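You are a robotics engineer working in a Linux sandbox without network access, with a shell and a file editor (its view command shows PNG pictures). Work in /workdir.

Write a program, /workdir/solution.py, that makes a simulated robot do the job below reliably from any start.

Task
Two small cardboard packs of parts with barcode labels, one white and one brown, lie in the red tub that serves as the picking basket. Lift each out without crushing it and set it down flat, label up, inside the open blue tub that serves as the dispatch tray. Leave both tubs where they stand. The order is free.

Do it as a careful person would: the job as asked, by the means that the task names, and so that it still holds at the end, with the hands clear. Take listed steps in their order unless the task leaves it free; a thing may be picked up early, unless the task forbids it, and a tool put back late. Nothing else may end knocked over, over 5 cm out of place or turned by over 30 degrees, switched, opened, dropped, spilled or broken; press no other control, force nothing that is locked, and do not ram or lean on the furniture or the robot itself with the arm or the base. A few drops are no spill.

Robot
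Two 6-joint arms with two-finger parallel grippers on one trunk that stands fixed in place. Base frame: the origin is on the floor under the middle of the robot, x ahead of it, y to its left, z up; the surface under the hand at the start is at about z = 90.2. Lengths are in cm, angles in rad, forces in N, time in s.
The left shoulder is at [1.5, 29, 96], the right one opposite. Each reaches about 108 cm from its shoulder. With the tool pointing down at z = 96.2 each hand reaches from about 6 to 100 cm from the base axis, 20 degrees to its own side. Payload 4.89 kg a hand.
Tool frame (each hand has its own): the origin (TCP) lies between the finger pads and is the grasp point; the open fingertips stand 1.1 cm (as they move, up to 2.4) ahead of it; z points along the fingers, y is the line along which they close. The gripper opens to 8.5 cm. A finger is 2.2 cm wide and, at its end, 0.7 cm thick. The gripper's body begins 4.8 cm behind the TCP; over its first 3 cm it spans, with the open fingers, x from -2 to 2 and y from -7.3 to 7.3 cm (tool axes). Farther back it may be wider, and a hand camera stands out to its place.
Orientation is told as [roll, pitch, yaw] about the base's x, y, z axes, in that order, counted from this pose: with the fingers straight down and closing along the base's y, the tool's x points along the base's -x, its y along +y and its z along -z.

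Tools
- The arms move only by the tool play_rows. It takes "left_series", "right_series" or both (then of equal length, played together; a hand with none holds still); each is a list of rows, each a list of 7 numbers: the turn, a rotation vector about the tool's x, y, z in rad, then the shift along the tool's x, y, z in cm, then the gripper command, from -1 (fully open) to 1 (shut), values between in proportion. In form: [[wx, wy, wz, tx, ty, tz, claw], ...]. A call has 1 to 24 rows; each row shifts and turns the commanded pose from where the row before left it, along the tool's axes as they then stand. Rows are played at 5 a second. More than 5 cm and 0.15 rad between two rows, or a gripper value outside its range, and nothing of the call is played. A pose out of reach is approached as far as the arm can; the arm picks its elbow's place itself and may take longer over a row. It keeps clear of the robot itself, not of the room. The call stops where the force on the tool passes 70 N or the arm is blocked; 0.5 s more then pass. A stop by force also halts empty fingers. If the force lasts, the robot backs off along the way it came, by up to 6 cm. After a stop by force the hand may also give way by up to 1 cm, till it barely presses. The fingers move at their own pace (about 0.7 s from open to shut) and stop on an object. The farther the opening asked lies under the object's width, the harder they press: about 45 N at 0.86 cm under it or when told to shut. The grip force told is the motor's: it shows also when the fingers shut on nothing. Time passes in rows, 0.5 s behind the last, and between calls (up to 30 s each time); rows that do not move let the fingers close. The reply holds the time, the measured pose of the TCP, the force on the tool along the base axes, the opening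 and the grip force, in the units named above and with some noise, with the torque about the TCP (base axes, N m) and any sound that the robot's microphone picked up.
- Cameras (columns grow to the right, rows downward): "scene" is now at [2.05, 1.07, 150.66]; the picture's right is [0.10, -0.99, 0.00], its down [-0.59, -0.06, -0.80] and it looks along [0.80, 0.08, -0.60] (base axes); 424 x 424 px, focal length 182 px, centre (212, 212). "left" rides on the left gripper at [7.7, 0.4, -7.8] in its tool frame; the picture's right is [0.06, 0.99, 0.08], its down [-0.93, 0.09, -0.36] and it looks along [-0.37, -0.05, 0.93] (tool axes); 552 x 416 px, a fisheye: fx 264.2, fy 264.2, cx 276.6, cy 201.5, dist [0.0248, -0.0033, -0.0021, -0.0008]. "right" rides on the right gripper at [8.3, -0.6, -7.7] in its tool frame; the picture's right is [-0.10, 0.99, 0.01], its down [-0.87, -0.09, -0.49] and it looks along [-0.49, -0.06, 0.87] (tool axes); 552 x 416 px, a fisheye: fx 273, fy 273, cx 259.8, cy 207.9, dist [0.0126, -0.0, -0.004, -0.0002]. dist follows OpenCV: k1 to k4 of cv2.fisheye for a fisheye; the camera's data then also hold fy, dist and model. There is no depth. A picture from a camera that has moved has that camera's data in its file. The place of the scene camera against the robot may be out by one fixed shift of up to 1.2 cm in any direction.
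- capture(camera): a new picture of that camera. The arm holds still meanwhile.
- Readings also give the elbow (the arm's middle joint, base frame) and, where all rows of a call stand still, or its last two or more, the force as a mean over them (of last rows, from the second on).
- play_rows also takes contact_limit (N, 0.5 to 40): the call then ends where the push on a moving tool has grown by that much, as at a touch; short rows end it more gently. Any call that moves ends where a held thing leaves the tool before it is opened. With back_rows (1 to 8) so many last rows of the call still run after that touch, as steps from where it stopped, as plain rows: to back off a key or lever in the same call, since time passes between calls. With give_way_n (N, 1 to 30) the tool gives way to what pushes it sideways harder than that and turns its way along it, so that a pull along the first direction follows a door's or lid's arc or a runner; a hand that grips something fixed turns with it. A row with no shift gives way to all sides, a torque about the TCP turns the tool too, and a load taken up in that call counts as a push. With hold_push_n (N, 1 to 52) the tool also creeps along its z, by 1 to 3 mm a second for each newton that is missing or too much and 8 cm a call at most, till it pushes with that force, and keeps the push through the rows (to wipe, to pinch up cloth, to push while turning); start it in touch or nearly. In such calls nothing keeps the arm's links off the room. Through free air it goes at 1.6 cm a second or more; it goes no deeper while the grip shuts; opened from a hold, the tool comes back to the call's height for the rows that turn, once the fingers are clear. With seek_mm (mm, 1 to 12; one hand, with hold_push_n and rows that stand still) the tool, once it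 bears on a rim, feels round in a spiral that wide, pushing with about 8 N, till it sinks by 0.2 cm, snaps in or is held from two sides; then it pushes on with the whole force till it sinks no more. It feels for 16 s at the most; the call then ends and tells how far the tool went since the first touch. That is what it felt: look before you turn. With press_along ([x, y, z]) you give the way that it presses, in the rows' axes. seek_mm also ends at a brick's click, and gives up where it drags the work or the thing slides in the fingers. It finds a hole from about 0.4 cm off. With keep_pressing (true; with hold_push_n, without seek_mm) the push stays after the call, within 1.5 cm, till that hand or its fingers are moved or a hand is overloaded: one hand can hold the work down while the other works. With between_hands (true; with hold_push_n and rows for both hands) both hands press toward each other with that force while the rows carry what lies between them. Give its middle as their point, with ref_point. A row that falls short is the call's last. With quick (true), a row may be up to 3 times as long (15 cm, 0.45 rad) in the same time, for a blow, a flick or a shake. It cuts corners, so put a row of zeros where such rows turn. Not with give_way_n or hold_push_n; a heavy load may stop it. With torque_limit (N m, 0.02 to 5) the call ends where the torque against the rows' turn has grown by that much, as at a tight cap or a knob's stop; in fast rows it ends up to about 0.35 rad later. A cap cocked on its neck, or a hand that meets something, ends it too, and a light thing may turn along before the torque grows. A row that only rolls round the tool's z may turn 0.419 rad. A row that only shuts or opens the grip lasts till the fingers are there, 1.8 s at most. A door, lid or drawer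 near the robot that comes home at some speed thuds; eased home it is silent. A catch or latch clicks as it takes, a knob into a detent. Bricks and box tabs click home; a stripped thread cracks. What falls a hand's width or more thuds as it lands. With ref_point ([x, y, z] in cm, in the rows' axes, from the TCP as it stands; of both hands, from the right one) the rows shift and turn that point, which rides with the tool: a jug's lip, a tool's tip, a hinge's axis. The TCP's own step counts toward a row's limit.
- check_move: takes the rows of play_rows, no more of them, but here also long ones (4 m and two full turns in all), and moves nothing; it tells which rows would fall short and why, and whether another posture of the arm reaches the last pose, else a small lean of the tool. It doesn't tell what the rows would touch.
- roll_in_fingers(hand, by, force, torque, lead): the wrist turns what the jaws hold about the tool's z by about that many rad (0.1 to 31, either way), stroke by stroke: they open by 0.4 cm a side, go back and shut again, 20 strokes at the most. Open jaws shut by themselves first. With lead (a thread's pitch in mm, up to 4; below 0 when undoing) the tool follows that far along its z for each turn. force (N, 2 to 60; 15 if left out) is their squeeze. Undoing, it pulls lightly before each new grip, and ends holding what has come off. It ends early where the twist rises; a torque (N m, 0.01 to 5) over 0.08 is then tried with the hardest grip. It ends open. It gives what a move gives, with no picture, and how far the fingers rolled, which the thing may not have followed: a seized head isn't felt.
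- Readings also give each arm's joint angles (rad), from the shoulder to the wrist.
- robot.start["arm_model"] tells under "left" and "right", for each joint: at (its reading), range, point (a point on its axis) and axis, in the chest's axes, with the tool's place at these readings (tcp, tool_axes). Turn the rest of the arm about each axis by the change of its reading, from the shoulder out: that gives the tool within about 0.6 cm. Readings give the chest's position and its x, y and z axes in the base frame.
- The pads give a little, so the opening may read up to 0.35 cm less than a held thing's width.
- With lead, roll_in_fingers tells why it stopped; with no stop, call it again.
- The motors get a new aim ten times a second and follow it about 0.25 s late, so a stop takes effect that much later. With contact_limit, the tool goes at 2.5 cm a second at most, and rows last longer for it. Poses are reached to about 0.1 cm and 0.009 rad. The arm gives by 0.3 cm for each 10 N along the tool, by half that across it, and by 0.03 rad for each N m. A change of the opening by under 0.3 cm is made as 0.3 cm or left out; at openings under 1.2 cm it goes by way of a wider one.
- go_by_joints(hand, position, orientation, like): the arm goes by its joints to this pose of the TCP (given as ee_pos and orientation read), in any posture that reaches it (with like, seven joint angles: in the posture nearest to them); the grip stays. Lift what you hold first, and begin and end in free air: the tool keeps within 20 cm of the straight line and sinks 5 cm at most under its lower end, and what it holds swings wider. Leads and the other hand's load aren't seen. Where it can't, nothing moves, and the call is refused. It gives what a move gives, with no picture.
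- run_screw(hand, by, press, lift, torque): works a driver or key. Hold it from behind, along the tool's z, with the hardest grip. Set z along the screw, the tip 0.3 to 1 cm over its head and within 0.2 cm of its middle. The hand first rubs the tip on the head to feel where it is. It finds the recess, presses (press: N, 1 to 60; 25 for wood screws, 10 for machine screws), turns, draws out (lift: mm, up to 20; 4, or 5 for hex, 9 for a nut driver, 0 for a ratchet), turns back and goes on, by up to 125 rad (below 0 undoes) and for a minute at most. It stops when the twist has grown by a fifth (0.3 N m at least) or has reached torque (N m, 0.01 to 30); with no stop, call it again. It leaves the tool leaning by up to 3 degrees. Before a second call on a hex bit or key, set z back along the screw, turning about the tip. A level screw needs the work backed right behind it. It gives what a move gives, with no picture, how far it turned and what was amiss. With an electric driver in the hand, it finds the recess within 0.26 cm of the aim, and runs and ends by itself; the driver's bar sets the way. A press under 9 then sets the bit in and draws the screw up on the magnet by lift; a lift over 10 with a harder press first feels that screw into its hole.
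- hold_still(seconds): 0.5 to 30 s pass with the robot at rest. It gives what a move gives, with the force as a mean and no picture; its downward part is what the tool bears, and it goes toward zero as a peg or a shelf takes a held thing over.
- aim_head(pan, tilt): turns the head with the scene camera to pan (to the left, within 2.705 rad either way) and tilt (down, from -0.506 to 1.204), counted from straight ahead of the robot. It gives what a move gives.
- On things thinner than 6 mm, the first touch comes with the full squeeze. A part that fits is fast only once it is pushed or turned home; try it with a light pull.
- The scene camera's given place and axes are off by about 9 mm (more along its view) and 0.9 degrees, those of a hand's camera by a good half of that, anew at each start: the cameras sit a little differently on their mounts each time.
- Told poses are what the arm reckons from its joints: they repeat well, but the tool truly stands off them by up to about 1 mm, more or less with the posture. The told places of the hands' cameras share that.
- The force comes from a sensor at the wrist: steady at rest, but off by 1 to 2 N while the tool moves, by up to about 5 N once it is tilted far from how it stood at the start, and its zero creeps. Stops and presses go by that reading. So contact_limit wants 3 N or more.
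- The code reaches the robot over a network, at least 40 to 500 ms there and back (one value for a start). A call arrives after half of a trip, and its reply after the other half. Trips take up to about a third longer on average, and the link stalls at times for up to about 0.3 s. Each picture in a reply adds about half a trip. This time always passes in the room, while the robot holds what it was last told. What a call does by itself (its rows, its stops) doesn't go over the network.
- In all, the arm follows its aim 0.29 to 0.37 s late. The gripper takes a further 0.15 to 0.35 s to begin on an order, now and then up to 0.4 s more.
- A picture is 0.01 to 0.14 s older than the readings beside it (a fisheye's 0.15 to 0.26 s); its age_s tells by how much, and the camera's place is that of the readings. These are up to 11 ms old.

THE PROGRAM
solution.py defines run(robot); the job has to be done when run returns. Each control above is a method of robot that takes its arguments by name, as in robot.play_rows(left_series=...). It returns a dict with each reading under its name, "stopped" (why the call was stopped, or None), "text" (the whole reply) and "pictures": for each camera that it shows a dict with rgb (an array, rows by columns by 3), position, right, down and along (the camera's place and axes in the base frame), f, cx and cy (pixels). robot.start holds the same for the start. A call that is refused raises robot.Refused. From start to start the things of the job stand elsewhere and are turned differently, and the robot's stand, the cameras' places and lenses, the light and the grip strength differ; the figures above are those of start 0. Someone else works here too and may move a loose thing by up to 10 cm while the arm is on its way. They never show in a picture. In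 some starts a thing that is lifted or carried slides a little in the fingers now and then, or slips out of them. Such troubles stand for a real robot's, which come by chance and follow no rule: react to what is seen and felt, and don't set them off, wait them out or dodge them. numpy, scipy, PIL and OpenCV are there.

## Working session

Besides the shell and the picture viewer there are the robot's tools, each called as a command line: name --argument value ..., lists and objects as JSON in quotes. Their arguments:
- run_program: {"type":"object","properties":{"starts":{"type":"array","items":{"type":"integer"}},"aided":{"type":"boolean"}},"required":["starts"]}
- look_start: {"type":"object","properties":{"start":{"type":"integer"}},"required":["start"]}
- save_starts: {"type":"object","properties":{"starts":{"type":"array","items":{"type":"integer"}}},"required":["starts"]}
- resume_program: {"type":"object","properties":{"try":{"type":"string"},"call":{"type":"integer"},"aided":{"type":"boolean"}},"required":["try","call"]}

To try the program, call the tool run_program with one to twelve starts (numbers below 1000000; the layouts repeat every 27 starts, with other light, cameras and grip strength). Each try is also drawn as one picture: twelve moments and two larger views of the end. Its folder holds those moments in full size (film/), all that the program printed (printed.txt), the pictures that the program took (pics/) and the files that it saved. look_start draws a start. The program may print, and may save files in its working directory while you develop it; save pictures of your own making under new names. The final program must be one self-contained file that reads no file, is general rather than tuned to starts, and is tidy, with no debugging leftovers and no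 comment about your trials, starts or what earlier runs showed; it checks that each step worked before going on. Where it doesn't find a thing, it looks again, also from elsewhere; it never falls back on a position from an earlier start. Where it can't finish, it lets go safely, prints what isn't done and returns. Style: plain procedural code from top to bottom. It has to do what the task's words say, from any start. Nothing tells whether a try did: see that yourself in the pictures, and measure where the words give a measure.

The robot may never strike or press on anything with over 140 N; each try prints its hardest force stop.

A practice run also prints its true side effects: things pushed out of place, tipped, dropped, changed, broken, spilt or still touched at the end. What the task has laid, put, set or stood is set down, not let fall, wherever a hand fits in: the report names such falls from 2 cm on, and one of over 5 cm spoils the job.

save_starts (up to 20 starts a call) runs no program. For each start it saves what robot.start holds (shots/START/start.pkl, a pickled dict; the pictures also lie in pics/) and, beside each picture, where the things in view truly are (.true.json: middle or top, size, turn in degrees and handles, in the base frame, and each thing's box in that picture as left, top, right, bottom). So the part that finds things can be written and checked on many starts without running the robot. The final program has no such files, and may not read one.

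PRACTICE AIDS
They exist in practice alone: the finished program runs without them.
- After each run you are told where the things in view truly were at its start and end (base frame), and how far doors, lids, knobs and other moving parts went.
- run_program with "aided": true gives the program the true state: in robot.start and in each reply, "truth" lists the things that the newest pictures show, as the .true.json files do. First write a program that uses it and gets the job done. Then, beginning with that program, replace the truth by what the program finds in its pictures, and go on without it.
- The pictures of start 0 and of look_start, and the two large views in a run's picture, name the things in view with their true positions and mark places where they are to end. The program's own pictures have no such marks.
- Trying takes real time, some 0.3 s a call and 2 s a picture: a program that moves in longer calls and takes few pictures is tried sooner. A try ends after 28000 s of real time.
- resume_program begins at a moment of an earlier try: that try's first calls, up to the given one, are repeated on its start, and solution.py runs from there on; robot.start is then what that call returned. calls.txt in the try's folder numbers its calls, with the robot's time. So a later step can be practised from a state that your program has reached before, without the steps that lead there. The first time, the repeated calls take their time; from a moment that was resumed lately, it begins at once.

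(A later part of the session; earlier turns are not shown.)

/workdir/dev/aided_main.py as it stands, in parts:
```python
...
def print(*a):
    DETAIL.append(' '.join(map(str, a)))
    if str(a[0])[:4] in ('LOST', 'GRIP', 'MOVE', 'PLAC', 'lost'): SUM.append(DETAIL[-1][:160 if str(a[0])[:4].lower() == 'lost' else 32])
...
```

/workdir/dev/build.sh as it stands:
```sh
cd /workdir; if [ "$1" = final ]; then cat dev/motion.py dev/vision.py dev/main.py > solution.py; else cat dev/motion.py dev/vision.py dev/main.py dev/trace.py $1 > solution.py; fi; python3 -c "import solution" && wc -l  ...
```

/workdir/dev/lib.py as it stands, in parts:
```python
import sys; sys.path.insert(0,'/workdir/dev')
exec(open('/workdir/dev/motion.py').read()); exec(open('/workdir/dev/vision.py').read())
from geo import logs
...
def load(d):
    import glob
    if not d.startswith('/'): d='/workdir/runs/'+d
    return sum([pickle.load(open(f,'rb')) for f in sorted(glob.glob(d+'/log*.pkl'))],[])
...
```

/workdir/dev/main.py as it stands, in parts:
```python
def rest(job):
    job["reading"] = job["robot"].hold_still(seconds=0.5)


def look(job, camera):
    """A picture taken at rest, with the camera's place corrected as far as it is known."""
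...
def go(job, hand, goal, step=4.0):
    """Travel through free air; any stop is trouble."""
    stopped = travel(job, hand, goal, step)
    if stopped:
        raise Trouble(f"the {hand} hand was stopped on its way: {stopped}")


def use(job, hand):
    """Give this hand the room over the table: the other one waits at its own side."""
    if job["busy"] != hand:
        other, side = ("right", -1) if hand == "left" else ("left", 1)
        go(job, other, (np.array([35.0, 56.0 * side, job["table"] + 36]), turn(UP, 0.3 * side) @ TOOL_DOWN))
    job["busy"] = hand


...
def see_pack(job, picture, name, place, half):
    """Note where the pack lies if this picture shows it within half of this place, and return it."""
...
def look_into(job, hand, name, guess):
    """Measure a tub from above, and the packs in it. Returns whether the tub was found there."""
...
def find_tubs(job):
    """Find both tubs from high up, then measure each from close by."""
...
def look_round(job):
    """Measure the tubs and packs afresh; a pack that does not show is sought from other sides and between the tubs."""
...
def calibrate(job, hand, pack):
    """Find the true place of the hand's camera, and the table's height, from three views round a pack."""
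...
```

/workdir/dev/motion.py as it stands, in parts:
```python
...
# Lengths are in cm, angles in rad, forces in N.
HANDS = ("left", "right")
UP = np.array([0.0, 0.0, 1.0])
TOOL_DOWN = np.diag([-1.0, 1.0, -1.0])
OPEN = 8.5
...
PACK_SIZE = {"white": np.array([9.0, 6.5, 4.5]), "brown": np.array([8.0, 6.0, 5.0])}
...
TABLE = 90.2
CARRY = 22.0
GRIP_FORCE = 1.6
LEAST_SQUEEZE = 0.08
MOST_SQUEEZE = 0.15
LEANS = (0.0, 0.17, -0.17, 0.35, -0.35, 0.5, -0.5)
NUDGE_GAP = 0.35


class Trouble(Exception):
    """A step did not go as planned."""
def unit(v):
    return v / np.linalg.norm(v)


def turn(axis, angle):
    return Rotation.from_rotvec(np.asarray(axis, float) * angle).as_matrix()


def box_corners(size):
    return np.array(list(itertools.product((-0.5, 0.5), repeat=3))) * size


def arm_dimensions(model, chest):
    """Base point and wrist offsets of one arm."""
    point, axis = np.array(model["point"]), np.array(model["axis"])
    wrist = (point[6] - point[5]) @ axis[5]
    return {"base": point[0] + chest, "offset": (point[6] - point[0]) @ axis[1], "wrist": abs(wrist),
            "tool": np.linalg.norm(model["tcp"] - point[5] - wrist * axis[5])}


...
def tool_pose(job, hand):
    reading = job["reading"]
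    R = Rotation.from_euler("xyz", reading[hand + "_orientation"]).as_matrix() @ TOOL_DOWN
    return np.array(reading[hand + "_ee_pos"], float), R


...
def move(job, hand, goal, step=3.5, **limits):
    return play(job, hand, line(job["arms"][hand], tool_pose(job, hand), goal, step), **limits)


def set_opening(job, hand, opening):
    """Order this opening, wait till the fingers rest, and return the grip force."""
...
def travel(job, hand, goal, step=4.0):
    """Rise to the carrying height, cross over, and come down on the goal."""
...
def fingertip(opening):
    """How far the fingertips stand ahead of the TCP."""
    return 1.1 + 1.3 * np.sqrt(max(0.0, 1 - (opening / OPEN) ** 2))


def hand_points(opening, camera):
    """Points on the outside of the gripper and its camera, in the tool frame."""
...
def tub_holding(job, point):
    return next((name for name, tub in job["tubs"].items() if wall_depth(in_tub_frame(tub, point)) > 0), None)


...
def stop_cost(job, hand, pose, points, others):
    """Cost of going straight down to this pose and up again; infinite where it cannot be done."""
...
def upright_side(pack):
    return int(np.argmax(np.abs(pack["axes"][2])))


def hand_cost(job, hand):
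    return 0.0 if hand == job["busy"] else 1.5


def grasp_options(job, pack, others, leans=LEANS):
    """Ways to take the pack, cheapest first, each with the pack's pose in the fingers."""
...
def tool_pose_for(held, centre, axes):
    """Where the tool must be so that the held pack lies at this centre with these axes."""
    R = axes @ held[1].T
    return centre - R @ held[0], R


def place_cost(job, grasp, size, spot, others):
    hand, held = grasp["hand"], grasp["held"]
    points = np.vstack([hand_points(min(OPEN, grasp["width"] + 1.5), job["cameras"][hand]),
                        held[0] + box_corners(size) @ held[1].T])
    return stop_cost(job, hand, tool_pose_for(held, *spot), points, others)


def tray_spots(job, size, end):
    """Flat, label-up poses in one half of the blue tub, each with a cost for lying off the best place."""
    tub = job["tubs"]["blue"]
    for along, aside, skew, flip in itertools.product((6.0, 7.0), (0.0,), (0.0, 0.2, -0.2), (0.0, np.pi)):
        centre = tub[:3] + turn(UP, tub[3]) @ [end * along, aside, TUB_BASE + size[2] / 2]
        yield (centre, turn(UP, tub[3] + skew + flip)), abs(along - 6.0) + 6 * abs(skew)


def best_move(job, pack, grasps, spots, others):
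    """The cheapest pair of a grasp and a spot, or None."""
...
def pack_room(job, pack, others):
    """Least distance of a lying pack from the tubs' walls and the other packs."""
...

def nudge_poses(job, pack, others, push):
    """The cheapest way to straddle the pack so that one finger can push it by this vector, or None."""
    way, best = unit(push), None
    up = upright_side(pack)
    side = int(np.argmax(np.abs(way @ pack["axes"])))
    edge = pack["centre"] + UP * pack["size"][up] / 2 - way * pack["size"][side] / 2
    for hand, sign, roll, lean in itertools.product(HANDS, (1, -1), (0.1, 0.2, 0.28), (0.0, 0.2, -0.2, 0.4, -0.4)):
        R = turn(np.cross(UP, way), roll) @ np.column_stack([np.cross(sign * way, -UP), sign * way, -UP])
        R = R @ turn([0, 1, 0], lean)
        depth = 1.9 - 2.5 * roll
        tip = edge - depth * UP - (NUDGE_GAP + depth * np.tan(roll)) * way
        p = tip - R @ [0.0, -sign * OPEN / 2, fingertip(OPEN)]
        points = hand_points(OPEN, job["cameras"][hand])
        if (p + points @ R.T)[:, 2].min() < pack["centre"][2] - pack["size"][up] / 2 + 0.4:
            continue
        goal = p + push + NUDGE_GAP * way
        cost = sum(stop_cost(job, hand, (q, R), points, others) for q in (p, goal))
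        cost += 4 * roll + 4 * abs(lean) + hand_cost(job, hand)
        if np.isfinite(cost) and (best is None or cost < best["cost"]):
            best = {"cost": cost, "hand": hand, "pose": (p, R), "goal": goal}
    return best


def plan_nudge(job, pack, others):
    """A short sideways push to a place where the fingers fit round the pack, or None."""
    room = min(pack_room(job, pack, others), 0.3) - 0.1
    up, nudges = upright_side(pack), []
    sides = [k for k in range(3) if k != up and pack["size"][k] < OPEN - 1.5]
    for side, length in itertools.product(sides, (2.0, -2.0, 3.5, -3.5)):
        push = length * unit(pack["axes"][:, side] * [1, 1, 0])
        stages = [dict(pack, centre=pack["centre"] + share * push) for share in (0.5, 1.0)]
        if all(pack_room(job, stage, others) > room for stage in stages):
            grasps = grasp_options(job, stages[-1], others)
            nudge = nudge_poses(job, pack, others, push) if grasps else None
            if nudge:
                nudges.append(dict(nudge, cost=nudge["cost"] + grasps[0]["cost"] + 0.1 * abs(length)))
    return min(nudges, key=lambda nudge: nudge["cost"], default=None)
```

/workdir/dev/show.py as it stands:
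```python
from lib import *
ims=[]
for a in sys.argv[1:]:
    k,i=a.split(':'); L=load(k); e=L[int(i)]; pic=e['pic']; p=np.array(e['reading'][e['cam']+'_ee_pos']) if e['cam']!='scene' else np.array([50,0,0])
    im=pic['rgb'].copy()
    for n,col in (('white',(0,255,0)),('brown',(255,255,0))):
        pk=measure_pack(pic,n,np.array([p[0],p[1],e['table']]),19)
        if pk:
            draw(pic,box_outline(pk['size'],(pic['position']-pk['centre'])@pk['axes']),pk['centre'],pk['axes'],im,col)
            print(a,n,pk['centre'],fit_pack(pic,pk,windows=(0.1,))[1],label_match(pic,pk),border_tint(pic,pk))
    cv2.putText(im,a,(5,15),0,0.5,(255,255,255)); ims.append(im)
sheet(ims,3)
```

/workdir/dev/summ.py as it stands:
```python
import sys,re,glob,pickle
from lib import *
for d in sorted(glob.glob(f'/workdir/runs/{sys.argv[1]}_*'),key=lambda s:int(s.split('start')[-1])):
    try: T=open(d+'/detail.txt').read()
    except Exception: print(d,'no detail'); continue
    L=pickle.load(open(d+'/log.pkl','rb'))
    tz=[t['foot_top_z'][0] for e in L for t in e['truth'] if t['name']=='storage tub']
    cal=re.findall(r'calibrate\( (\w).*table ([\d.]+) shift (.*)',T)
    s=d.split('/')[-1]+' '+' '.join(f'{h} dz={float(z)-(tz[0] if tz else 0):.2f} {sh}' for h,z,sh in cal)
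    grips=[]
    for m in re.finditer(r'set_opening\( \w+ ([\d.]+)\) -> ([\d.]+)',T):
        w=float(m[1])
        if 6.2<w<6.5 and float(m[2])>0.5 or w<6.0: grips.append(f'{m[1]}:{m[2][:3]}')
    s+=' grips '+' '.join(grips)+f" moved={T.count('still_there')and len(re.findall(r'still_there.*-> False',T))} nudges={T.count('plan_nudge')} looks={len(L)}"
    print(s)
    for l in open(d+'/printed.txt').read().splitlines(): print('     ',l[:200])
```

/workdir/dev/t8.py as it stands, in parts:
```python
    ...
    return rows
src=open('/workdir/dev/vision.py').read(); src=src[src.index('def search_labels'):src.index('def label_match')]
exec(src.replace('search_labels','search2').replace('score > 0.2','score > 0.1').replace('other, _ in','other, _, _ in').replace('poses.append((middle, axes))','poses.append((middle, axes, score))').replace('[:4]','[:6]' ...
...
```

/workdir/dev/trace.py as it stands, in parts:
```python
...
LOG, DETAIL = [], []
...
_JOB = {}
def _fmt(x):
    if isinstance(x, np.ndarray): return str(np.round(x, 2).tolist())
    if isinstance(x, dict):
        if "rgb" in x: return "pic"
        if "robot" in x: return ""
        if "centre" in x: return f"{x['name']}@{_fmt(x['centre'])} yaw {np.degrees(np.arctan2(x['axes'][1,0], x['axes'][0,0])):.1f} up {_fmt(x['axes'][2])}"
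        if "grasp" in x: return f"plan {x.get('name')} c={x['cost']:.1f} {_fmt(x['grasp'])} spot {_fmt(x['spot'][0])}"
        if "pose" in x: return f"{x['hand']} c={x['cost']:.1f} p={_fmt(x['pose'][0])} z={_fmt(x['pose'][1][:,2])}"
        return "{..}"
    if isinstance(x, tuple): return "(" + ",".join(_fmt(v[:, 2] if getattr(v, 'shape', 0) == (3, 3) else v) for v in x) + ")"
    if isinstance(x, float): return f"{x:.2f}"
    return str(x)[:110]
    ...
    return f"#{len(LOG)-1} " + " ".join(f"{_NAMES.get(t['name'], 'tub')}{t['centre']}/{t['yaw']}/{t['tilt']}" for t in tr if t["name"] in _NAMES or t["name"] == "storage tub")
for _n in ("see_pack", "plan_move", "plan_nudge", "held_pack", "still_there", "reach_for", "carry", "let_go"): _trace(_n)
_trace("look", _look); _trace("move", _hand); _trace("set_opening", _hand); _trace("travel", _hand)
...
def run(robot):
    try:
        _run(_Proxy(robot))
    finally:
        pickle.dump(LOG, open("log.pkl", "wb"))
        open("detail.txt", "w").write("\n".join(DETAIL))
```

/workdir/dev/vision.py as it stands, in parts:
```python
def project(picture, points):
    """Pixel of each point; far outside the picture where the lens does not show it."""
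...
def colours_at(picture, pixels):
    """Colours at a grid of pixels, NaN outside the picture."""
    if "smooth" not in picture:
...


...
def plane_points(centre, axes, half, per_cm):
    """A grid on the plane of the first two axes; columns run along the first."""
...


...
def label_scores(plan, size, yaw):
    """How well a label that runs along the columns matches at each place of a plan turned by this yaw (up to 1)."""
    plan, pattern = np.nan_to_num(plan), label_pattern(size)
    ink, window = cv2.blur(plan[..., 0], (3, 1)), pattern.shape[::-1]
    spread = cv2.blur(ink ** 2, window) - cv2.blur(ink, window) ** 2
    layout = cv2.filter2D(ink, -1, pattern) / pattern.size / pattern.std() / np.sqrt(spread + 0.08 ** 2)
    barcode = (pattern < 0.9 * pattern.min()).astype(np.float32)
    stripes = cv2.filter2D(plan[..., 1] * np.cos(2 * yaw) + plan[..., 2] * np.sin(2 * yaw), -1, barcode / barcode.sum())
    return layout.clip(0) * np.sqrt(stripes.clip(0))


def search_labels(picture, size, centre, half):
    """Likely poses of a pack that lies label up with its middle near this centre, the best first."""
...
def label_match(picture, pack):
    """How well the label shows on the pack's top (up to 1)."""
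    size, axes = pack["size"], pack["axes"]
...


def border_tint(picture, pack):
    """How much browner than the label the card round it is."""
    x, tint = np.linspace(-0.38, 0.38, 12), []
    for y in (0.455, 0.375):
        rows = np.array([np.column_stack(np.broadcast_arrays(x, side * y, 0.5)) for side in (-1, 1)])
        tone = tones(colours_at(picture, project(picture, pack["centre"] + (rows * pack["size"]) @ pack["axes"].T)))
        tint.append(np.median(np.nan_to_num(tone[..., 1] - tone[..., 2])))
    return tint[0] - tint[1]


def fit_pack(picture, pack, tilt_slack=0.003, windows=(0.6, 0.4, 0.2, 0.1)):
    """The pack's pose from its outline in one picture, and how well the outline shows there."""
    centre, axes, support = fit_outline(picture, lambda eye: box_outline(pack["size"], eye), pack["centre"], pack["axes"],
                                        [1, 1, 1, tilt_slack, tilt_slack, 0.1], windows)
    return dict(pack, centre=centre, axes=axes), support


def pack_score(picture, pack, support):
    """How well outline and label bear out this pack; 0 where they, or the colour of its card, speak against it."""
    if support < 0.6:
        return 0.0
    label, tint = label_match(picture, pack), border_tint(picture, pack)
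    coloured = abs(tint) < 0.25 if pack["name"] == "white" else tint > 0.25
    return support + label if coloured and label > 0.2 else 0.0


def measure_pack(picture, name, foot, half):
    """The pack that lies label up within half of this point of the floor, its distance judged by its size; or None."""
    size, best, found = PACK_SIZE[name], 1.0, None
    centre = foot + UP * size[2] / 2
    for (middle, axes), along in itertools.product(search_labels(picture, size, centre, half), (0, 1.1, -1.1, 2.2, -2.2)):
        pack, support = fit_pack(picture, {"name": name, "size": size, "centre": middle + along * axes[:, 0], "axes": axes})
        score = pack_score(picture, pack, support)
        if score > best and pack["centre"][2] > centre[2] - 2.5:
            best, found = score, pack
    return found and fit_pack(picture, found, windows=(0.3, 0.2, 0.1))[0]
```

View /workdir/pics/m.png

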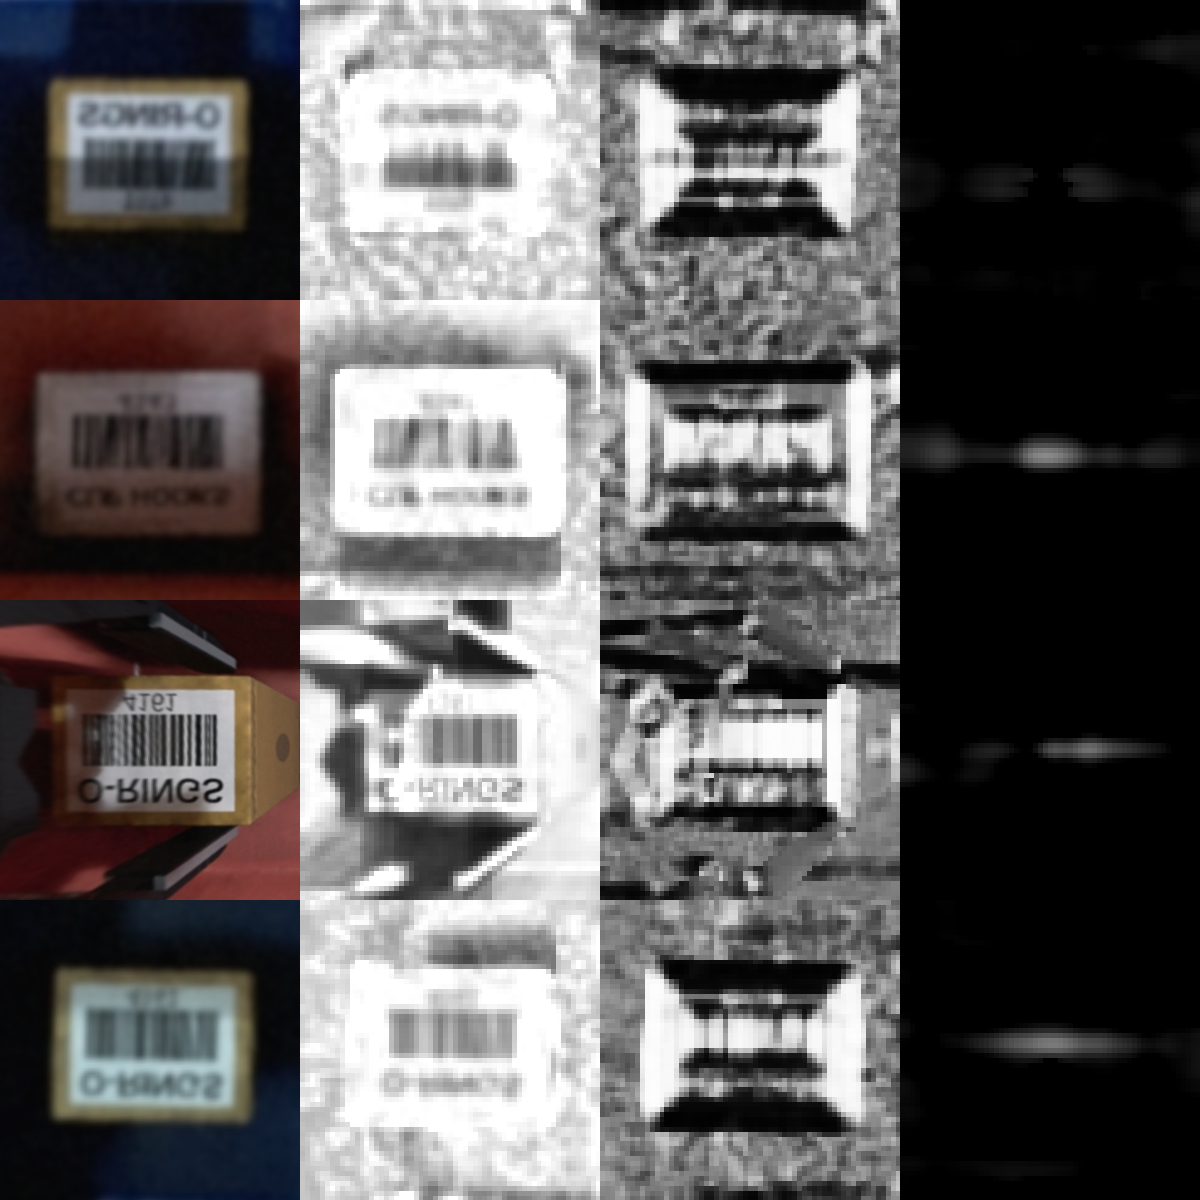

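```bash
cd /workdir/dev && python3 - <<'EOF'
p='/workdir/dev/vision.py'; s=open(p).read()
s=s.replace("return layout.clip(0) * np.sqrt(stripes.clip(0))","return layout.clip(0) * np.sqrt(np.clip(0.25 + 0.75 * stripes, 0, 1))")
old=s[s.index('def border_tint('):s.index('def fit_pack')]
new='''def card_colour(picture, pack):
    """The colour of the card round the label, or None where the pack's top is not all in the picture."""
    size, axes = pack["size"], pack["axes"]
    top = plane_points(pack["centre"] + axes[:, 2] * size[2] / 2, axes, 0.49 * size[:2], 8)
    colours = colours_at(picture, project(picture, top)).reshape(-1, 3)
    seen = np.isfinite(colours[:, 0])
    if seen.mean() < 0.9:
        return None
    colours = colours[seen]
    light = colours.prod(axis=1)
    _, green, blue = (colours / np.median(colours[light >= np.percentile(light, 70)], axis=0)).T
    return "brown" if np.percentile(green - blue, 88) > 0.105 else "white"


'''
s=s.replace(old,new)
old=s[s.index('def pack_score('):s.index('def measure_pack')]
s=s.replace(old,'')
s=s.replace('''        score = pack_score(picture, pack, support)
        if score > best and pack["centre"][2] > centre[2] - 2.5:
            best, found = score, pack
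''','''        if support > 0.65 and pack["centre"][2] > centre[2] - 2.5 and card_colour(picture, pack) == name:
            label = label_match(picture, pack)
            if label > 0.2 and support + label > best:
                best, found = support + label, pack
''').replace("PACK_SIZE[name], 1.0, None","PACK_SIZE[name], 1.1, None")
open(p,'w').write(s)
for f in ('t_pack2.py','show.py'):
    s=open(f).read().replace('border_tint(pic,pk)','0'); open(f,'w').write(s)
EOF
OMP_NUM_THREADS=1 timeout 570 python3 t_pack2.py 003 007 010 011
```

```text
MISS 003_start0 19 up white 22
FALSE 003_start2 5 hover white [ 0.43 -2.46  0.58] 0.8668047497738175 0.3713039349260952 0
FALSE 003_start3 6 pre white [ 0.59 -3.38 -0.72] 0.8177817656446533 0.2992441598992317 0
FALSE 003_start5 14 pre white [ 3.21  4.06 -0.56] 0.8813093361924803 0.8555045467955513 0
FALSE 003_start8 14 pre white [ 2.43 -1.32 -0.61] 0.9501472320897534 0.8185574719344207 0
FALSE 003_start9 14 pre brown [-2.53 -1.42 -0.46] 0.8599334853224201 0.6235616429475568 0
FALSE 007_start10 5 hover white [-0.29 -1.98  0.98] 0.7531871447593066 0.42702167213810016 0
FALSE 007_start29 5 hover white [ 0.25 -2.28 -0.14] 0.8587722860032476 0.5980497988899652 0
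FALSE 007_start29 14 pre white [-0.03  3.61 -0.57] 0.9315899494488016 0.8689992758048927 0
FALSE 007_start32 5 hover white [-0.3  -2.96 -0.11] 0.8821138264058056 0.47378870923373195 0
FALSE 007_start7 20 after white [-1.5   0.89  0.16] 0.759654808542572 0.3626883161948616 0
FALSE 011_start11 11 still_there brown [ 0.45 -2.46 -0.22] 0.837035096890341 0.27550934442134234 0
white 0 6 29 sup [0.71 0.8  0.93 0.97] lab [0.52 0.55 0.7  0.81] tint [0. 0. 0. 0.] ang [0.42 1.33] dmax [0.64 0.7  1.06] dz -0.1 t 0.44
white 6 15 35 sup [0.76 0.81 0.88 0.93] lab [0.53 0.67 0.77 0.86] tint [0. 0. 0. 0.] ang [0.59 1.56] dmax [1.06 0.75 1.03] dz -0.07 t 0.44
white 15 25 64 sup [0.63 0.73 0.89 0.96] lab [0.58 0.62 0.77 0.84] tint [0. 0. 0. 0.] ang [0.45 2.46] dmax [1.   0.78 1.05] dz -0.01 t 0.44
white 25 40 76 sup [0.78 0.81 0.97 0.99] lab [0.5  0.54 0.68 0.8 ] tint [0. 0. 0. 0.] ang [0.35 1.82] dmax [0.97 0.96 1.23] dz 0.32 t 0.43
brown 0 6 32 sup [0.73 0.8  0.92 0.97] lab [0.34 0.35 0.63 0.79] tint [0. 0. 0. 0.] ang [0.3  5.34] dmax [0.93 0.72 0.98] dz -0.19 t 0.42
brown 6 15 31 sup [0.78 0.79 0.85 0.92] lab [0.39 0.6  0.77 0.84] tint [0. 0. 0. 0.] ang [0.34 1.02] dmax [0.93 0.7  0.95] dz -0.19 t 0.42
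brown 15 25 94 sup [0.72 0.79 0.9  0.97] lab [0.41 0.5  0.71 0.8 ] tint [0. 0. 0. 0.] ang [0.38 1.68] dmax [0.99 1.15 2.24] dz -0.22 t 0.42
brown 25 40 75 sup [0.77 0.8  0.94 0.99] lab [0.37 0.41 0.64 0.76] tint [0. 0. 0. 0.] ang [0.51 2.06] dmax [0.95 1.08 1.5 ] dz -0.11 t 0.42
```

```bash
cd /workdir/dev && sed -i "s/e\['table'\]/e.get('table') or [x['foot_top_z'][0] for x in e['truth'] if x['name']=='storage tub'][0]/" show.py && python3 show.py 003_start0:19 003_start2:5 003_start3:6 007_start29:5 007_start7:20 011_start11:11; python3 - <<'EOF'
import pickle,numpy as np
for r in pickle.load(open('/tmp/rows.pkl','rb')):
    if abs(r[5])>2.2 or abs(r[4][2])>1.3: print(r)
EOF
```

```text
003_start2:5 white [61.83 -1.46 92.68] 0.8668047497738175 0.3713039349260952 0
003_start2:5 brown [ 64.44 -10.17  92.25] 0.8089519977888385 0.6928165877123329 0
003_start3:6 white [49.79  3.52 91.08] 0.8177817656446533 0.2992441598992317 0
003_start3:6 brown [51.14 -4.73 91.05] 0.795740360534319 0.7546364473141929 0
007_start29:5 white [61.65 -1.28 91.96] 0.8587722860032476 0.5980497988899652 0
007_start29:5 brown [ 64.55 -11.6   91.69] 0.8647817904911541 0.803794404303997 0
007_start7:20 white [51.9  38.19 93.56] 0.759654808542572 0.3626883161948616 0
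007_start7:20 brown [44.04 45.1  93.6 ] 0.8230252550655808 0.6991481306631046 0
011_start11:11 white [52.88 36.69 92.11] 0.878314030897542 0.7641463674105036 0
011_start11:11 brown [51.25 46.14 92.38] 0.8363383069384462 0.2756381218089959 0
('003_start9', 4, 'brown', np.float64(31.11), array([-0.30063949, -0.62825317, -1.30431293]), np.float64(0.3016651952518857), np.float64(0.8378674640488349), np.float64(0.6662357540098698), 0, 0.4203758239746094)
('003_start9', 18, 'brown', np.float64(3.25), array([-0.20488253, -0.22394363,  0.33750828]), np.float64(5.340486365011255), np.float64(0.7334265980572638), np.float64(0.6716683626914343), 0, 0.4267704486846924)
('007_start10', 21, 'brown', np.float64(30.909999999999997), array([ 0.94799922, -0.09849392,  1.50384123]), np.float64(-0.5137103653329194), np.float64(0.9734834610108736), np.float64(0.6227619496408948), 0, 0.40967345237731934)
('010_start13', 23, 'brown', np.float64(22.33), array([-0.25543196, -0.40749139, -1.65172097]), np.float64(-0.338940847926933), np.float64(0.8555697662201621), np.float64(0.5628775822061641), 0, 0.4264242649078369)
('011_start0', 26, 'white', np.float64(22.200000000000003), array([ 0.35063777,  0.04235706, -0.54217008]), np.float64(-2.455084275759817), np.float64(0.7488584081744863), np.float64(0.7333692360959037), 0, 0.4217257499694824)
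('011_start5', 23, 'brown', np.float64(22.14), array([-0.36663735, -0.34347452, -2.24033027]), np.float64(0.44843107014151234), np.float64(0.880353244652648), np.float64(0.6228370127027257), 0, 0.4400007724761963)
('011_start8', 17, 'brown', np.float64(22.17), array([-0.31877515, -0.29576755, -2.09956121]), np.float64(-0.005104421361109328), np.float64(0.8940347719849128), np.float64(0.43478033828669255), 0, 0.4642939567565918)
```

View /workdir/pics/m.png

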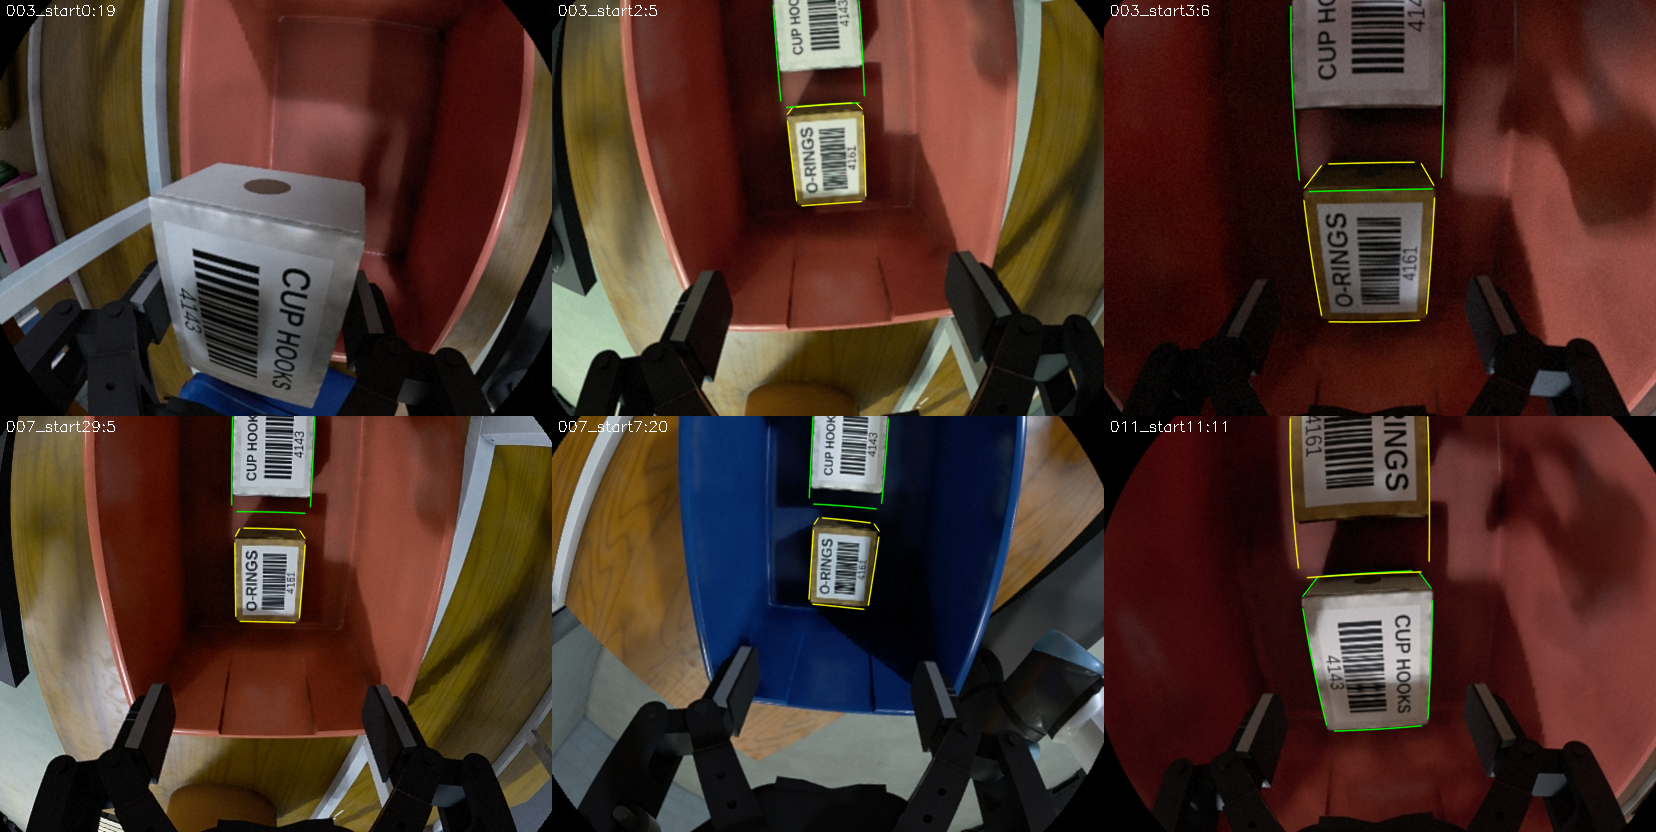

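```bash
cd /workdir/dev && python3 - <<'EOF'
p='/workdir/dev/vision.py'; s=open(p).read()
s=s.replace('''support > 0.65 and pack["centre"][2] > centre[2] - 2.5 and card_colour''','''support > 0.65 and card_colour''')
s=s.replace('''    centre = foot + UP * size[2] / 2
    for (middle, axes), along in itertools.product(search_labels(picture, size, centre, half), (0, 1.1, -1.1, 2.2, -2.2)):
        pack, support = fit_pack(picture, {"name": name, "size": size, "centre": middle + along * axes[:, 0], "axes": axes})
''','''    labels = search_labels(picture, size, foot + UP * size[2] / 2, half)
    for (middle, axes), along in itertools.product(labels, (0.0, 1.1, -1.1, 2.2, -2.2)):
        guess = {"name": name, "size": size, "centre": middle + along * axes[:, 0], "axes": axes}
        pack, support = fit_pack(picture, guess)
''')
open(p,'w').write(s)

p='/workdir/dev/motion.py'; s=open(p).read()
s=s.replace('''GRIP_FORCE = 1.6
LEAST_SQUEEZE = 0.08
MOST_SQUEEZE = 0.15
''','''FREE_AHEAD = 62.0
GRIP_FORCE = 2.0
SQUEEZES = (0.08, 0.11, 0.14)
''').replace('NUDGE_GAP = 0.35\n','').replace('HANDS = ("left", "right")\n','HANDS = ("left", "right")\nTUBS = ("blue", "red")\n')
old=s[s.index('def nudge_poses('):s.index('def plan_nudge')]
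new='''def nudge_poses(job, pack, others, push):
    """The cheapest way to straddle the pack so that one finger draws it along by this vector, or None.

    Close to a wall the hand rolls away from it; where no gap is left, the finger stands on the pack's edge."""
    way, best = unit(push), None
    height, width = pack["size"][upright_side(pack)], pack["size"][np.argmax(np.abs(way @ pack["axes"]))]
    edge = pack["centre"] + UP * height / 2 - way * width / 2
    stances = ((0.1, 0.4), (0.2, 0.4), (0.28, 0.3), (0.28, 0.05), (0.36, 0.15), (0.36, -0.15), (0.36, -0.5), (0.36, -1.0))
    for (rank, (roll, gap)), hand, sign, lean in itertools.product(enumerate(stances), HANDS, (1, -1), LEANS):
        cost = 1.5 * rank + 4 * abs(lean) + hand_cost(job, hand)
        if best and cost >= best["cost"]:
            continue
        R = turn(np.cross(UP, way), roll) @ np.column_stack([np.cross(sign * way, -UP), sign * way, -UP])
        R = R @ turn([0, 1, 0], lean)
        points = hand_points(OPEN, job["cameras"][hand])
        tip = R @ [0.0, -sign * OPEN / 2, fingertip(OPEN)]
        depth = min(1.7, height - 0.1 - tip[2] + (points @ R[2]).min())
        p = edge - depth * UP - (gap + depth * np.tan(roll)) * way - tip
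        cost += 0.2 * sum(stop_cost(job, hand, (q, R), points, others) for q in (p, p + push))
        if np.isfinite(cost) and (best is None or cost < best["cost"]):
            best = {"cost": cost, "hand": hand, "pose": (p, R), "push": push + max(gap, 0.0) * way, "depth": depth}
    return best


'''
s=s.replace(old,new)
s=s.replace('''                nudges.append(dict(nudge, cost=''','''                nudges.append(dict(nudge, name=pack["name"], cost=''')
s=s.replace('''    points = np.vstack([hand_points(min(OPEN, grasp["width"] + 1.5), job["cameras"][hand]),
                        held[0] + box_corners(size) @ held[1].T])''','''    points = np.vstack([hand_points(OPEN, job["cameras"][hand]), held[0] + box_corners(size) @ held[1].T])''')
open(p,'w').write(s)
EOF
cat >> main.py <<'EOF'


def pending(job):
    """The names of the packs that have not been set down flat in the blue tub."""
    done = [name for name, pack in job["packs"].items()
            if name in job["placed"] and pack["flat"] and tub_holding(job, pack["centre"]) == "blue"]
    return [name for name in PACK_SIZE if name not in done]


def others_of(job, name):
    return [pack for pack in job["packs"].values() if pack["name"] != name]


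def plan_move(job, names):
    """The next move: of the pack and the end of the blue tub that leave the cheapest whole job."""
    moves = {}
    for name in names:
        pack, others = job["packs"][name], others_of(job, name)
        grasps = grasp_options(job, pack, others)
        for end in (1, -1):
            moves[name, end] = best_move(job, pack, grasps, list(tray_spots(job, pack["size"], end)), others)

    def whole_cost(key):
        later = [moves[name, -key[1]] for name in names if name != key[0]]
        return 1.1 * moves[key]["cost"] + sum(min(other["cost"], 15) if other else 15 for other in later)

    key = min((key for key in moves if moves[key]), key=whole_cost, default=None)
    return key and dict(moves[key], name=key[0])


def still_there(job, hand, name, margin):
    """Look whether the pack lies as planned; one that does not is watched till it rests."""
    before = job["packs"][name]
    for attempt in range(6):
        pack = see_pack(job, look(job, hand), name, before["centre"], 15.0)
        if pack is None:
            raise Trouble(f"the {name} pack is not where it was")
        along, aside, _ = np.abs((pack["centre"] - before["centre"]) @ before["axes"])
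        if along < 2 * margin and aside < margin and abs(pack["axes"][:, 0] @ before["axes"][:, 1]) < 0.06:
            return attempt == 0
        before = pack
    raise Trouble(f"the {name} pack does not come to rest")


def rise(job, hand, step=2.0):
    """Straight up to the carrying height, gently at first. Returns why the arm stopped early, or None."""
    p, R = tool_pose(job, hand)
    way = max(0.0, job["table"] + CARRY - p[2])
    return move(job, hand, (p + min(way, 1.5) * UP, R), 0.5) or move(job, hand, (p + way * UP, R), step)


def hover(job, hand, name, pose):
    """Bring the open fingers to just over the pack. Returns the pose set right by sight, or None if the pack moved."""
    p, R = pose
    use(job, hand)
    for above, margin in ((job["table"] + CARRY - p[2], 0.7), (5.5, 0.45)):
        before = job["packs"][name]["centre"]
        go(job, hand, (p + above * UP, R), 3.0)
        if not still_there(job, hand, name, margin):
            return None
        p = p + job["packs"][name]["centre"] - before
    move(job, hand, (p + 5.3 * UP, R), 0.3)
    return p, R


def nudge(job, plan):
    """Draw a pack away from the wall with one finger."""
    hand = plan["hand"]
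    pose = hover(job, hand, plan["name"], plan["pose"])
    if pose is None:
        return
    move(job, hand, pose, 0.25, contact_limit=3)
    p = tool_pose(job, hand)[0]
    if p[2] - pose[0][2] > plan["depth"] - 0.4:
        move(job, hand, (p + 0.6 * plan["push"], pose[1]), 0.15, hold_push_n=4, press_along=(-pose[1][2]).tolist())
    else:
        move(job, hand, (p + 0.2 * UP, pose[1]))
        move(job, hand, (p + 0.2 * UP + plan["push"], pose[1]), 0.3, contact_limit=8)
    rise(job, hand)
    job["stale"] = True


def grip(job, hand, name, width):
    """Shut in small steps till the pads just bear on the card; a little more firmly on a pack that has slipped."""
    slips = min(job["slips"][name], 2)
    for squeeze in SQUEEZES:
        opening = width - squeeze - 0.01 * slips
        for extra in (1.05, 0.7, 0.35):
            if set_opening(job, hand, opening + extra) > 3.0:
                raise Trouble(f"the {name} pack lies askew between the fingers")
        if set_opening(job, hand, opening) >= GRIP_FORCE + 0.5 * slips:
            return


def holding(job, hand):
    return job["reading"][hand + "_gripper_force"] > 0.7


def sag(job, hand, name, held):
    """How far the held pack has slid down in the fingers, as the hand's camera shows it."""
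    picture = look(job, hand)
    p, R = tool_pose(job, hand)
    meant = dict(job["packs"][name], centre=p + R @ held[0], axes=R @ held[1])
    fits = [fit_pack(picture, dict(meant, centre=meant["centre"] - slid * UP), 0.05) for slid in range(4)]
    pack, support = max(fits, key=lambda fit: fit[1])
    if support > 0.55 and label_match(picture, pack) > 0.2:
        return meant["centre"][2] - pack["centre"][2]
    if holding(job, hand):
        return MOST_SAG
    job["slips"][name] += 1
    raise Trouble(f"the {name} pack has slipped out of the fingers")


def lower(job, hand, pose):
    """Lower the held pack to this pose of the tool, or till it bears on something. Returns the way that is left."""
    p, R = pose
    move(job, hand, (p + 4.0 * UP, R), 0.5, contact_limit=4)
    for _ in range(2):
        if tool_pose(job, hand)[0][2] > p[2] + 0.5:
            move(job, hand, (p - 0.4 * UP, R), 0.25, contact_limit=3)
    return tool_pose(job, hand)[0][2] - p[2]


def transfer(job, plan):
    """Take a pack, carry it to its spot and set it down."""
    name, grasp = plan["name"], plan["grasp"]
    hand = grasp["hand"]
    pose = hover(job, hand, name, grasp["pose"])
    if pose is None:
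        return
    if move(job, hand, pose, 0.5, contact_limit=4):
        raise Trouble(f"the fingers met something on the way to the {name} pack")
    if not still_there(job, hand, name, 0.45):
        return
    job["placed"].discard(name)
    grip(job, hand, name, grasp["width"])
    p, R = job["taken_at"] = tool_pose(job, hand)
    held = R.T @ (job["packs"][name]["centre"] - p) * [1, 0, 1], grasp["held"][1]
    stopped = rise(job, hand)
    sag(job, hand, name, held)
    if stopped:
        raise Trouble(f"the {name} pack was not lifted: {stopped}")
    q, S = tool_pose_for(held, *plan["spot"])
    go(job, hand, (np.array([q[0], q[1], job["table"] + CARRY]), S), 3.0)
    if lower(job, hand, (q, S)) - sag(job, hand, name, held) > 1.2:
        raise Trouble(f"the {name} pack did not reach the floor")
    set_opening(job, hand, OPEN)
    job["taken_at"] = None
    job["placed"].add(name)
    rise(job, hand)
    if not see_pack(job, look(job, hand), name, plan["spot"][0], 10.0):
        raise Trouble(f"the {name} pack does not show where it was set down")


def next_step(job):
    """Do what comes next. Returns True once both packs are seen to lie as asked."""
    if len(job["tubs"]) < 2:
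        find_tubs(job)
    if job["stale"] or len(job["packs"]) < 2:
        look_round(job)
        job["stale"] = False
    if not pending(job):
        job["packs"].clear()
        look_into(job, job["busy"], "blue", job["tubs"]["blue"])
        return not pending(job)
    lying = [job["packs"][name] for name in pending(job) if name in job["packs"]]
    if not lying:
        raise Trouble("no pack that is still to be moved is in sight")
    plan = plan_move(job, [pack["name"] for pack in lying])
    tight = [pack for pack in lying if not plan or all(grasp["cost"] > 6 for grasp in grasp_options(job, pack, []))]
    push = next(filter(None, (plan_nudge(job, pack, others_of(job, pack["name"])) for pack in tight)), None)
    if not plan and not push:
        raise Trouble("the fingers do not fit round a pack")
    hand = (push or plan["grasp"])["hand"]
    if hand not in job["shift"]:
        calibrate(job, hand, max(lying, key=lambda pack: pack_room(job, pack, [])))
        job["stale"] = True
    elif push:
        nudge(job, push)
    else:
        transfer(job, plan)
    return False


def let_go(job):
    """Free the working hand; a pack that it still holds is first put back where it was taken."""
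    hand, pose = job["busy"], job["taken_at"]
    if hand is None:
        return
    rest(job)
    if pose and holding(job, hand):
        travel(job, hand, (np.array([pose[0][0], pose[0][1], job["table"] + CARRY]), pose[1]), 3.0)
        lower(job, hand, pose)
    job["taken_at"] = None
    set_opening(job, hand, OPEN)
    rise(job, hand)


def run(robot):
    start = robot.start
    job = {"robot": robot, "reading": start, "table": TABLE, "tubs": {}, "packs": {}, "placed": set(), "stale": False,
           "arms": {}, "cameras": {}, "shift": {}, "opening": dict.fromkeys(HANDS, OPEN), "busy": None,
           "taken_at": None, "slips": dict.fromkeys(PACK_SIZE, 0)}
    for hand in HANDS:
        p, R = tool_pose(job, hand)
        job["arms"][hand] = arm_dimensions(start["arm_model"][hand], np.array(start["chest position"]))
        job["cameras"][hand] = R.T @ (start["pictures"][hand]["position"] - p)
    troubles = 0
    for _ in range(30):
        try:
            if next_step(job):
                break
        except (Trouble, robot.Refused) as trouble:
            print("Trouble:", trouble)
            let_go(job)
            job["stale"] = True
            troubles += 1
            if troubles == 6:
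                break
    for name in pending(job):
        print(f"Not done: the {name} pack has not been set down label up in the blue tub.")
EOF
sed -i 's/^FREE_AHEAD = 62.0/FREE_AHEAD = 62.0\nMOST_SAG = 3.0/' motion.py
python3 - <<'EOF'
p='/workdir/dev/trace.py'; s=open(p).read()
s=s.replace('''("see_pack", "plan_move", "plan_nudge", "held_pack", "still_there", "reach_for", "carry", "let_go")''','''("see_pack", "plan_move", "plan_nudge", "sag", "still_there", "hover", "transfer", "nudge", "lower", "let_go")''')
s=s.replace('''        pickle.dump(LOG, open("log.pkl", "wb"))''','''        for k in range(0, min(len(LOG), 80), 40):
            pickle.dump(LOG[k:k + 40], open("log.pkl" if k == 0 else f"log{k}.pkl", "wb"))''')
s=s.replace('''    if isinstance(x, float)''','''    if isinstance(x, list): return "[" + ",".join(_fmt(v) for v in x) + "]"
    if isinstance(x, float)''')
open(p,'w').write(s)
p='/workdir/dev/summ.py'; s=open(p).read()
s=s.replace("L=pickle.load(open(d+'/log.pkl','rb'))","L=load(d)").replace("T.count('plan_nudge')","T.count(' nudge(')")
open(p,'w').write(s)
EOF
cat > exp_grip4.py <<'EOF'

_grip = grip
def grip(job, hand, name, width):
    def sq(o):
        f = set_opening(job, hand, o); return job["reading"][hand + "_gripper_width"], f
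    out = [name]
    if not _JOB.get("free"):
        _JOB["free"] = 1
        for step in (0.31, 0.33, 0.36, 0.4, 0.5, 0.8):
            sq(8.5 if step > 0.45 else 7.2 + 2 * step); a = sq(7.2 + step); b = sq(7.2)
            out.append(f"free {step}: {a[0]}>{b[0]}")
    sq(width + 1)
    for d, step in ((0.08, 0.33), (0.08, 0.33), (0.08, 0.36), (0.08, 0.4), (0.08, 0.5), (0.08, 0.33), (0.11, 0.33), (0.11, 0.36), (0.11, 0.4), (0.05, 0.4), (0.05, 0.7), (0.05, 1.0), (0.08, 0.4)):
        sq(width - d + 2 * step); a = sq(width - d + step); b = sq(width - d)
        out.append(f"{d}/{step}: {a[0]}>{b[0]}/{b[1]}")
    print(" | ".join(out))
    _grip(job, hand, name, width)
EOF
sh build.sh dev/exp_grip4.py
```

```text
1072 solution.py
```

run_program --starts '[1,32,3]' --aided true

```text
start 1: the program ran to its end; ended at 366 s after 209 calls; force stops 0; side effects: none; picture: runs/012_start1/film.png
truly, at the start (base frame, cm): o-rings box middle [64.8, 42.1, 93.0], turned 112.0 degrees; tub blue top [52.5, -6.5, 90.5], turned 105.0 degrees; cup hooks box middle [60.4, 53.3, 92.7], turned 112.0 degrees; storage tub middle [52.3, -6.0, 97.2], turned 105.0 degrees; storage tub middle [62.4, 48.1, 97.2], turned 112.0 degrees
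truly, at the end (base frame, cm): o-rings box middle [54.1, -12.8, 93.0], turned 103.0 degrees; tub blue top [52.5, -6.5, 90.5], turned 105.0 degrees; cup hooks box middle [50.9, -0.5, 92.7], turned 104.0 degrees; storage tub middle [52.3, -6.0, 97.2], turned 105.0 degrees; kraft paper roll middle [56.2, -64.0, 102.2], turned 94.0 degrees
white | free 0.31: 7.52>7.24 | free 0.33: 7.52>7.24 | free 0.36: 7.63>7.24 | free 0.4: 7.63>7.24 | free 0.5: 7.72>7.24 | free 0.8: 8.03>7.24 | 0.08/0.33: 6.71>6.45/1.3 | 0.08/0.33: 6.75>6.49/1.0 | 0.08/0.36: 6.75>6.49/0.7 | 0.08/0.4: 6.89>6.49/0.1 | 0.08/0.5: 6.89>6.45/1.9 | 0.08/0.33: 6.71>6.49/1.0 | 0.11/0.33: 6.75>6.49/0.4 | 0.11/0.36: 6.75>6.45/2.2 | 0.11/0.4: 6.84>6.45/0.8 | 0.05/0.4: 6.84>6.49/0.7 | 0.05/0.7: 7.15>6.49/0.8 | 0.05/1.0: 7.48>6.49/0.5 | 0.08/0.4: 6.8>6.45/1.3
brown | 0.08/0.33: 6.2>5.96/0.6 | 0.08/0.33: 6.25>5.96/1.3 | 0.08/0.36: 6.27>6.01/0.8 | 0.08/0.4: 6.4>5.92/1.8 | 0.08/0.5: 6.45>5.96/1.0 | 0.08/0.33: 6.25>6.01/0.7 | 0.11/0.33: 6.27>5.92/1.9 | 0.11/0.36: 6.25>5.96/1.1 | 0.11/0.4: 6.36>5.96/1.8 | 0.05/0.4: 6.36>6.01/1.2 | 0.05/0.7: 6.69>6.01/0.5 | 0.05/1.0: 7.0>6.01/0.0 | 0.08/0.4: 6.27>5.96/1.4

start 32: the program ran to its end; ended at 400 s after 201 calls; force stops 0; side effects: none; picture: runs/012_start32/film.png
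truly, at the start (base frame, cm): o-rings box middle [56.1, -2.8, 93.4], turned 85.0 degrees; tub blue top [66.9, 59.7, 90.9], turned -16.0 degrees; cup hooks box middle [57.2, 9.1, 93.1], turned 85.0 degrees; storage tub middle [56.7, 3.6, 97.6], turned 85.0 degrees; storage tub middle [67.4, 59.6, 97.6], turned -16.0 degrees
truly, at the end (base frame, cm): o-rings box middle [61.2, 61.5, 93.4], turned -16.0 degrees; tub blue top [67.0, 59.7, 90.9], turned -16.0 degrees; cup hooks box middle [72.9, 58.1, 93.1], turned -16.0 degrees; storage tub middle [67.4, 59.6, 97.6], turned -16.0 degrees; kraft paper roll middle [70.9, -50.4, 102.6], turned 79.0 degrees
white | free 0.31: 7.52>7.23 | free 0.33: 7.52>7.23 | free 0.36: 7.65>7.23 | free 0.4: 7.65>7.23 | free 0.5: 7.71>7.23 | free 0.8: 8.03>7.23 | 0.08/0.33: 6.72>6.46/2.8 | 0.08/0.33: 6.75>6.46/1.2 | 0.08/0.36: 6.78>6.46/4.3 | 0.08/0.4: 6.85>6.46/1.9 | 0.08/0.5: 6.94>6.46/0.7 | 0.08/0.33: 6.78>6.46/4.0 | 0.11/0.33: 6.75>6.46/1.7 | 0.11/0.36: 6.75>6.46/4.4 | 0.11/0.4: 6.85>6.46/2.2 | 0.05/0.4: 6.88>6.46/1.0 | 0.05/0.7: 7.2>6.53/0.6 | 0.05/1.0: 7.49>6.53/0.2 | 0.08/0.4: 6.78>6.46/3.8
brown | 0.08/0.33: 6.24>5.95/2.3 | 0.08/0.33: 6.24>6.02/1.1 | 0.08/0.36: 6.27>6.02/0.7 | 0.08/0.4: 6.4>6.02/0.8 | 0.08/0.5: 6.4>5.95/3.4 | 0.08/0.33: 6.24>5.95/1.6 | 0.11/0.33: 6.27>5.95/4.4 | 0.11/0.36: 6.24>5.95/2.5 | 0.11/0.4: 6.37>6.02/1.7 | 0.05/0.4: 6.37>6.02/0.6 | 0.05/0.7: 6.69>6.02/0.7 | 0.05/1.0: 7.01>6.02/0.7 | 0.08/0.4: 6.4>5.95/3.2

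start 3: the program ran to its end; ended at 459 s after 232 calls; force stops 0; side effects: none; picture: runs/012_start3/film.png
truly, at the start (base frame, cm): o-rings box middle [51.3, -4.9, 92.0], turned 100.0 degrees; cup hooks box middle [49.2, 6.9, 91.8], turned 100.0 degrees; storage tub middle [50.2, 1.5, 96.3], turned 100.0 degrees; storage tub middle [41.8, 65.7, 96.3], turned 156.0 degrees
truly, at the end (base frame, cm): o-rings box middle [47.6, 63.0, 92.0], turned -25.0 degrees; tub blue top [42.3, 65.5, 89.5], turned 156.0 degrees; cup hooks box middle [36.9, 68.1, 91.8], turned 156.0 degrees; storage tub middle [41.8, 65.7, 96.3], turned 156.0 degrees; kraft paper roll middle [63.5, -49.2, 101.2], turned 122.0 degrees
white | free 0.31: 7.52>7.26 | free 0.33: 7.52>7.26 | free 0.36: 7.64>7.26 | free 0.4: 7.64>7.26 | free 0.5: 7.71>7.26 | free 0.8: 8.06>7.26 | 0.08/0.33: 6.73>6.5/2.2 | 0.08/0.33: 6.76>6.5/0.8 | 0.08/0.36: 6.8>6.54/0.0 | 0.08/0.4: 6.8>6.5/2.9 | 0.08/0.5: 6.95>6.5/0.9 | 0.08/0.33: 6.76>6.5/0.9 | 0.11/0.33: 6.8>6.42/3.1 | 0.11/0.36: 6.76>6.5/1.5 | 0.11/0.4: 6.76>6.42/3.6 | 0.05/0.4: 6.84>6.5/1.1 | 0.05/0.7: 7.14>6.5/1.4 | 0.05/1.0: 7.49>6.5/0.4 | 0.08/0.4: 6.88>6.42/2.8
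brown | 0.08/0.33: 6.23>5.97/1.6 | 0.08/0.33: 6.23>5.97/0.9 | 0.08/0.36: 6.27>6.0/0.7 | 0.08/0.4: 6.35>6.0/0.6 | 0.08/0.5: 6.38>5.97/2.1 | 0.08/0.33: 6.23>5.97/1.5 | 0.11/0.33: 6.23>5.97/0.9 | 0.11/0.36: 6.27>5.93/2.3 | 0.11/0.4: 6.31>5.97/1.8 | 0.05/0.4: 6.35>5.97/1.1 | 0.05/0.7: 6.69>6.0/0.4 | 0.05/1.0: 6.95>6.0/0.8 | 0.08/0.4: 6.38>5.97/2.6
```

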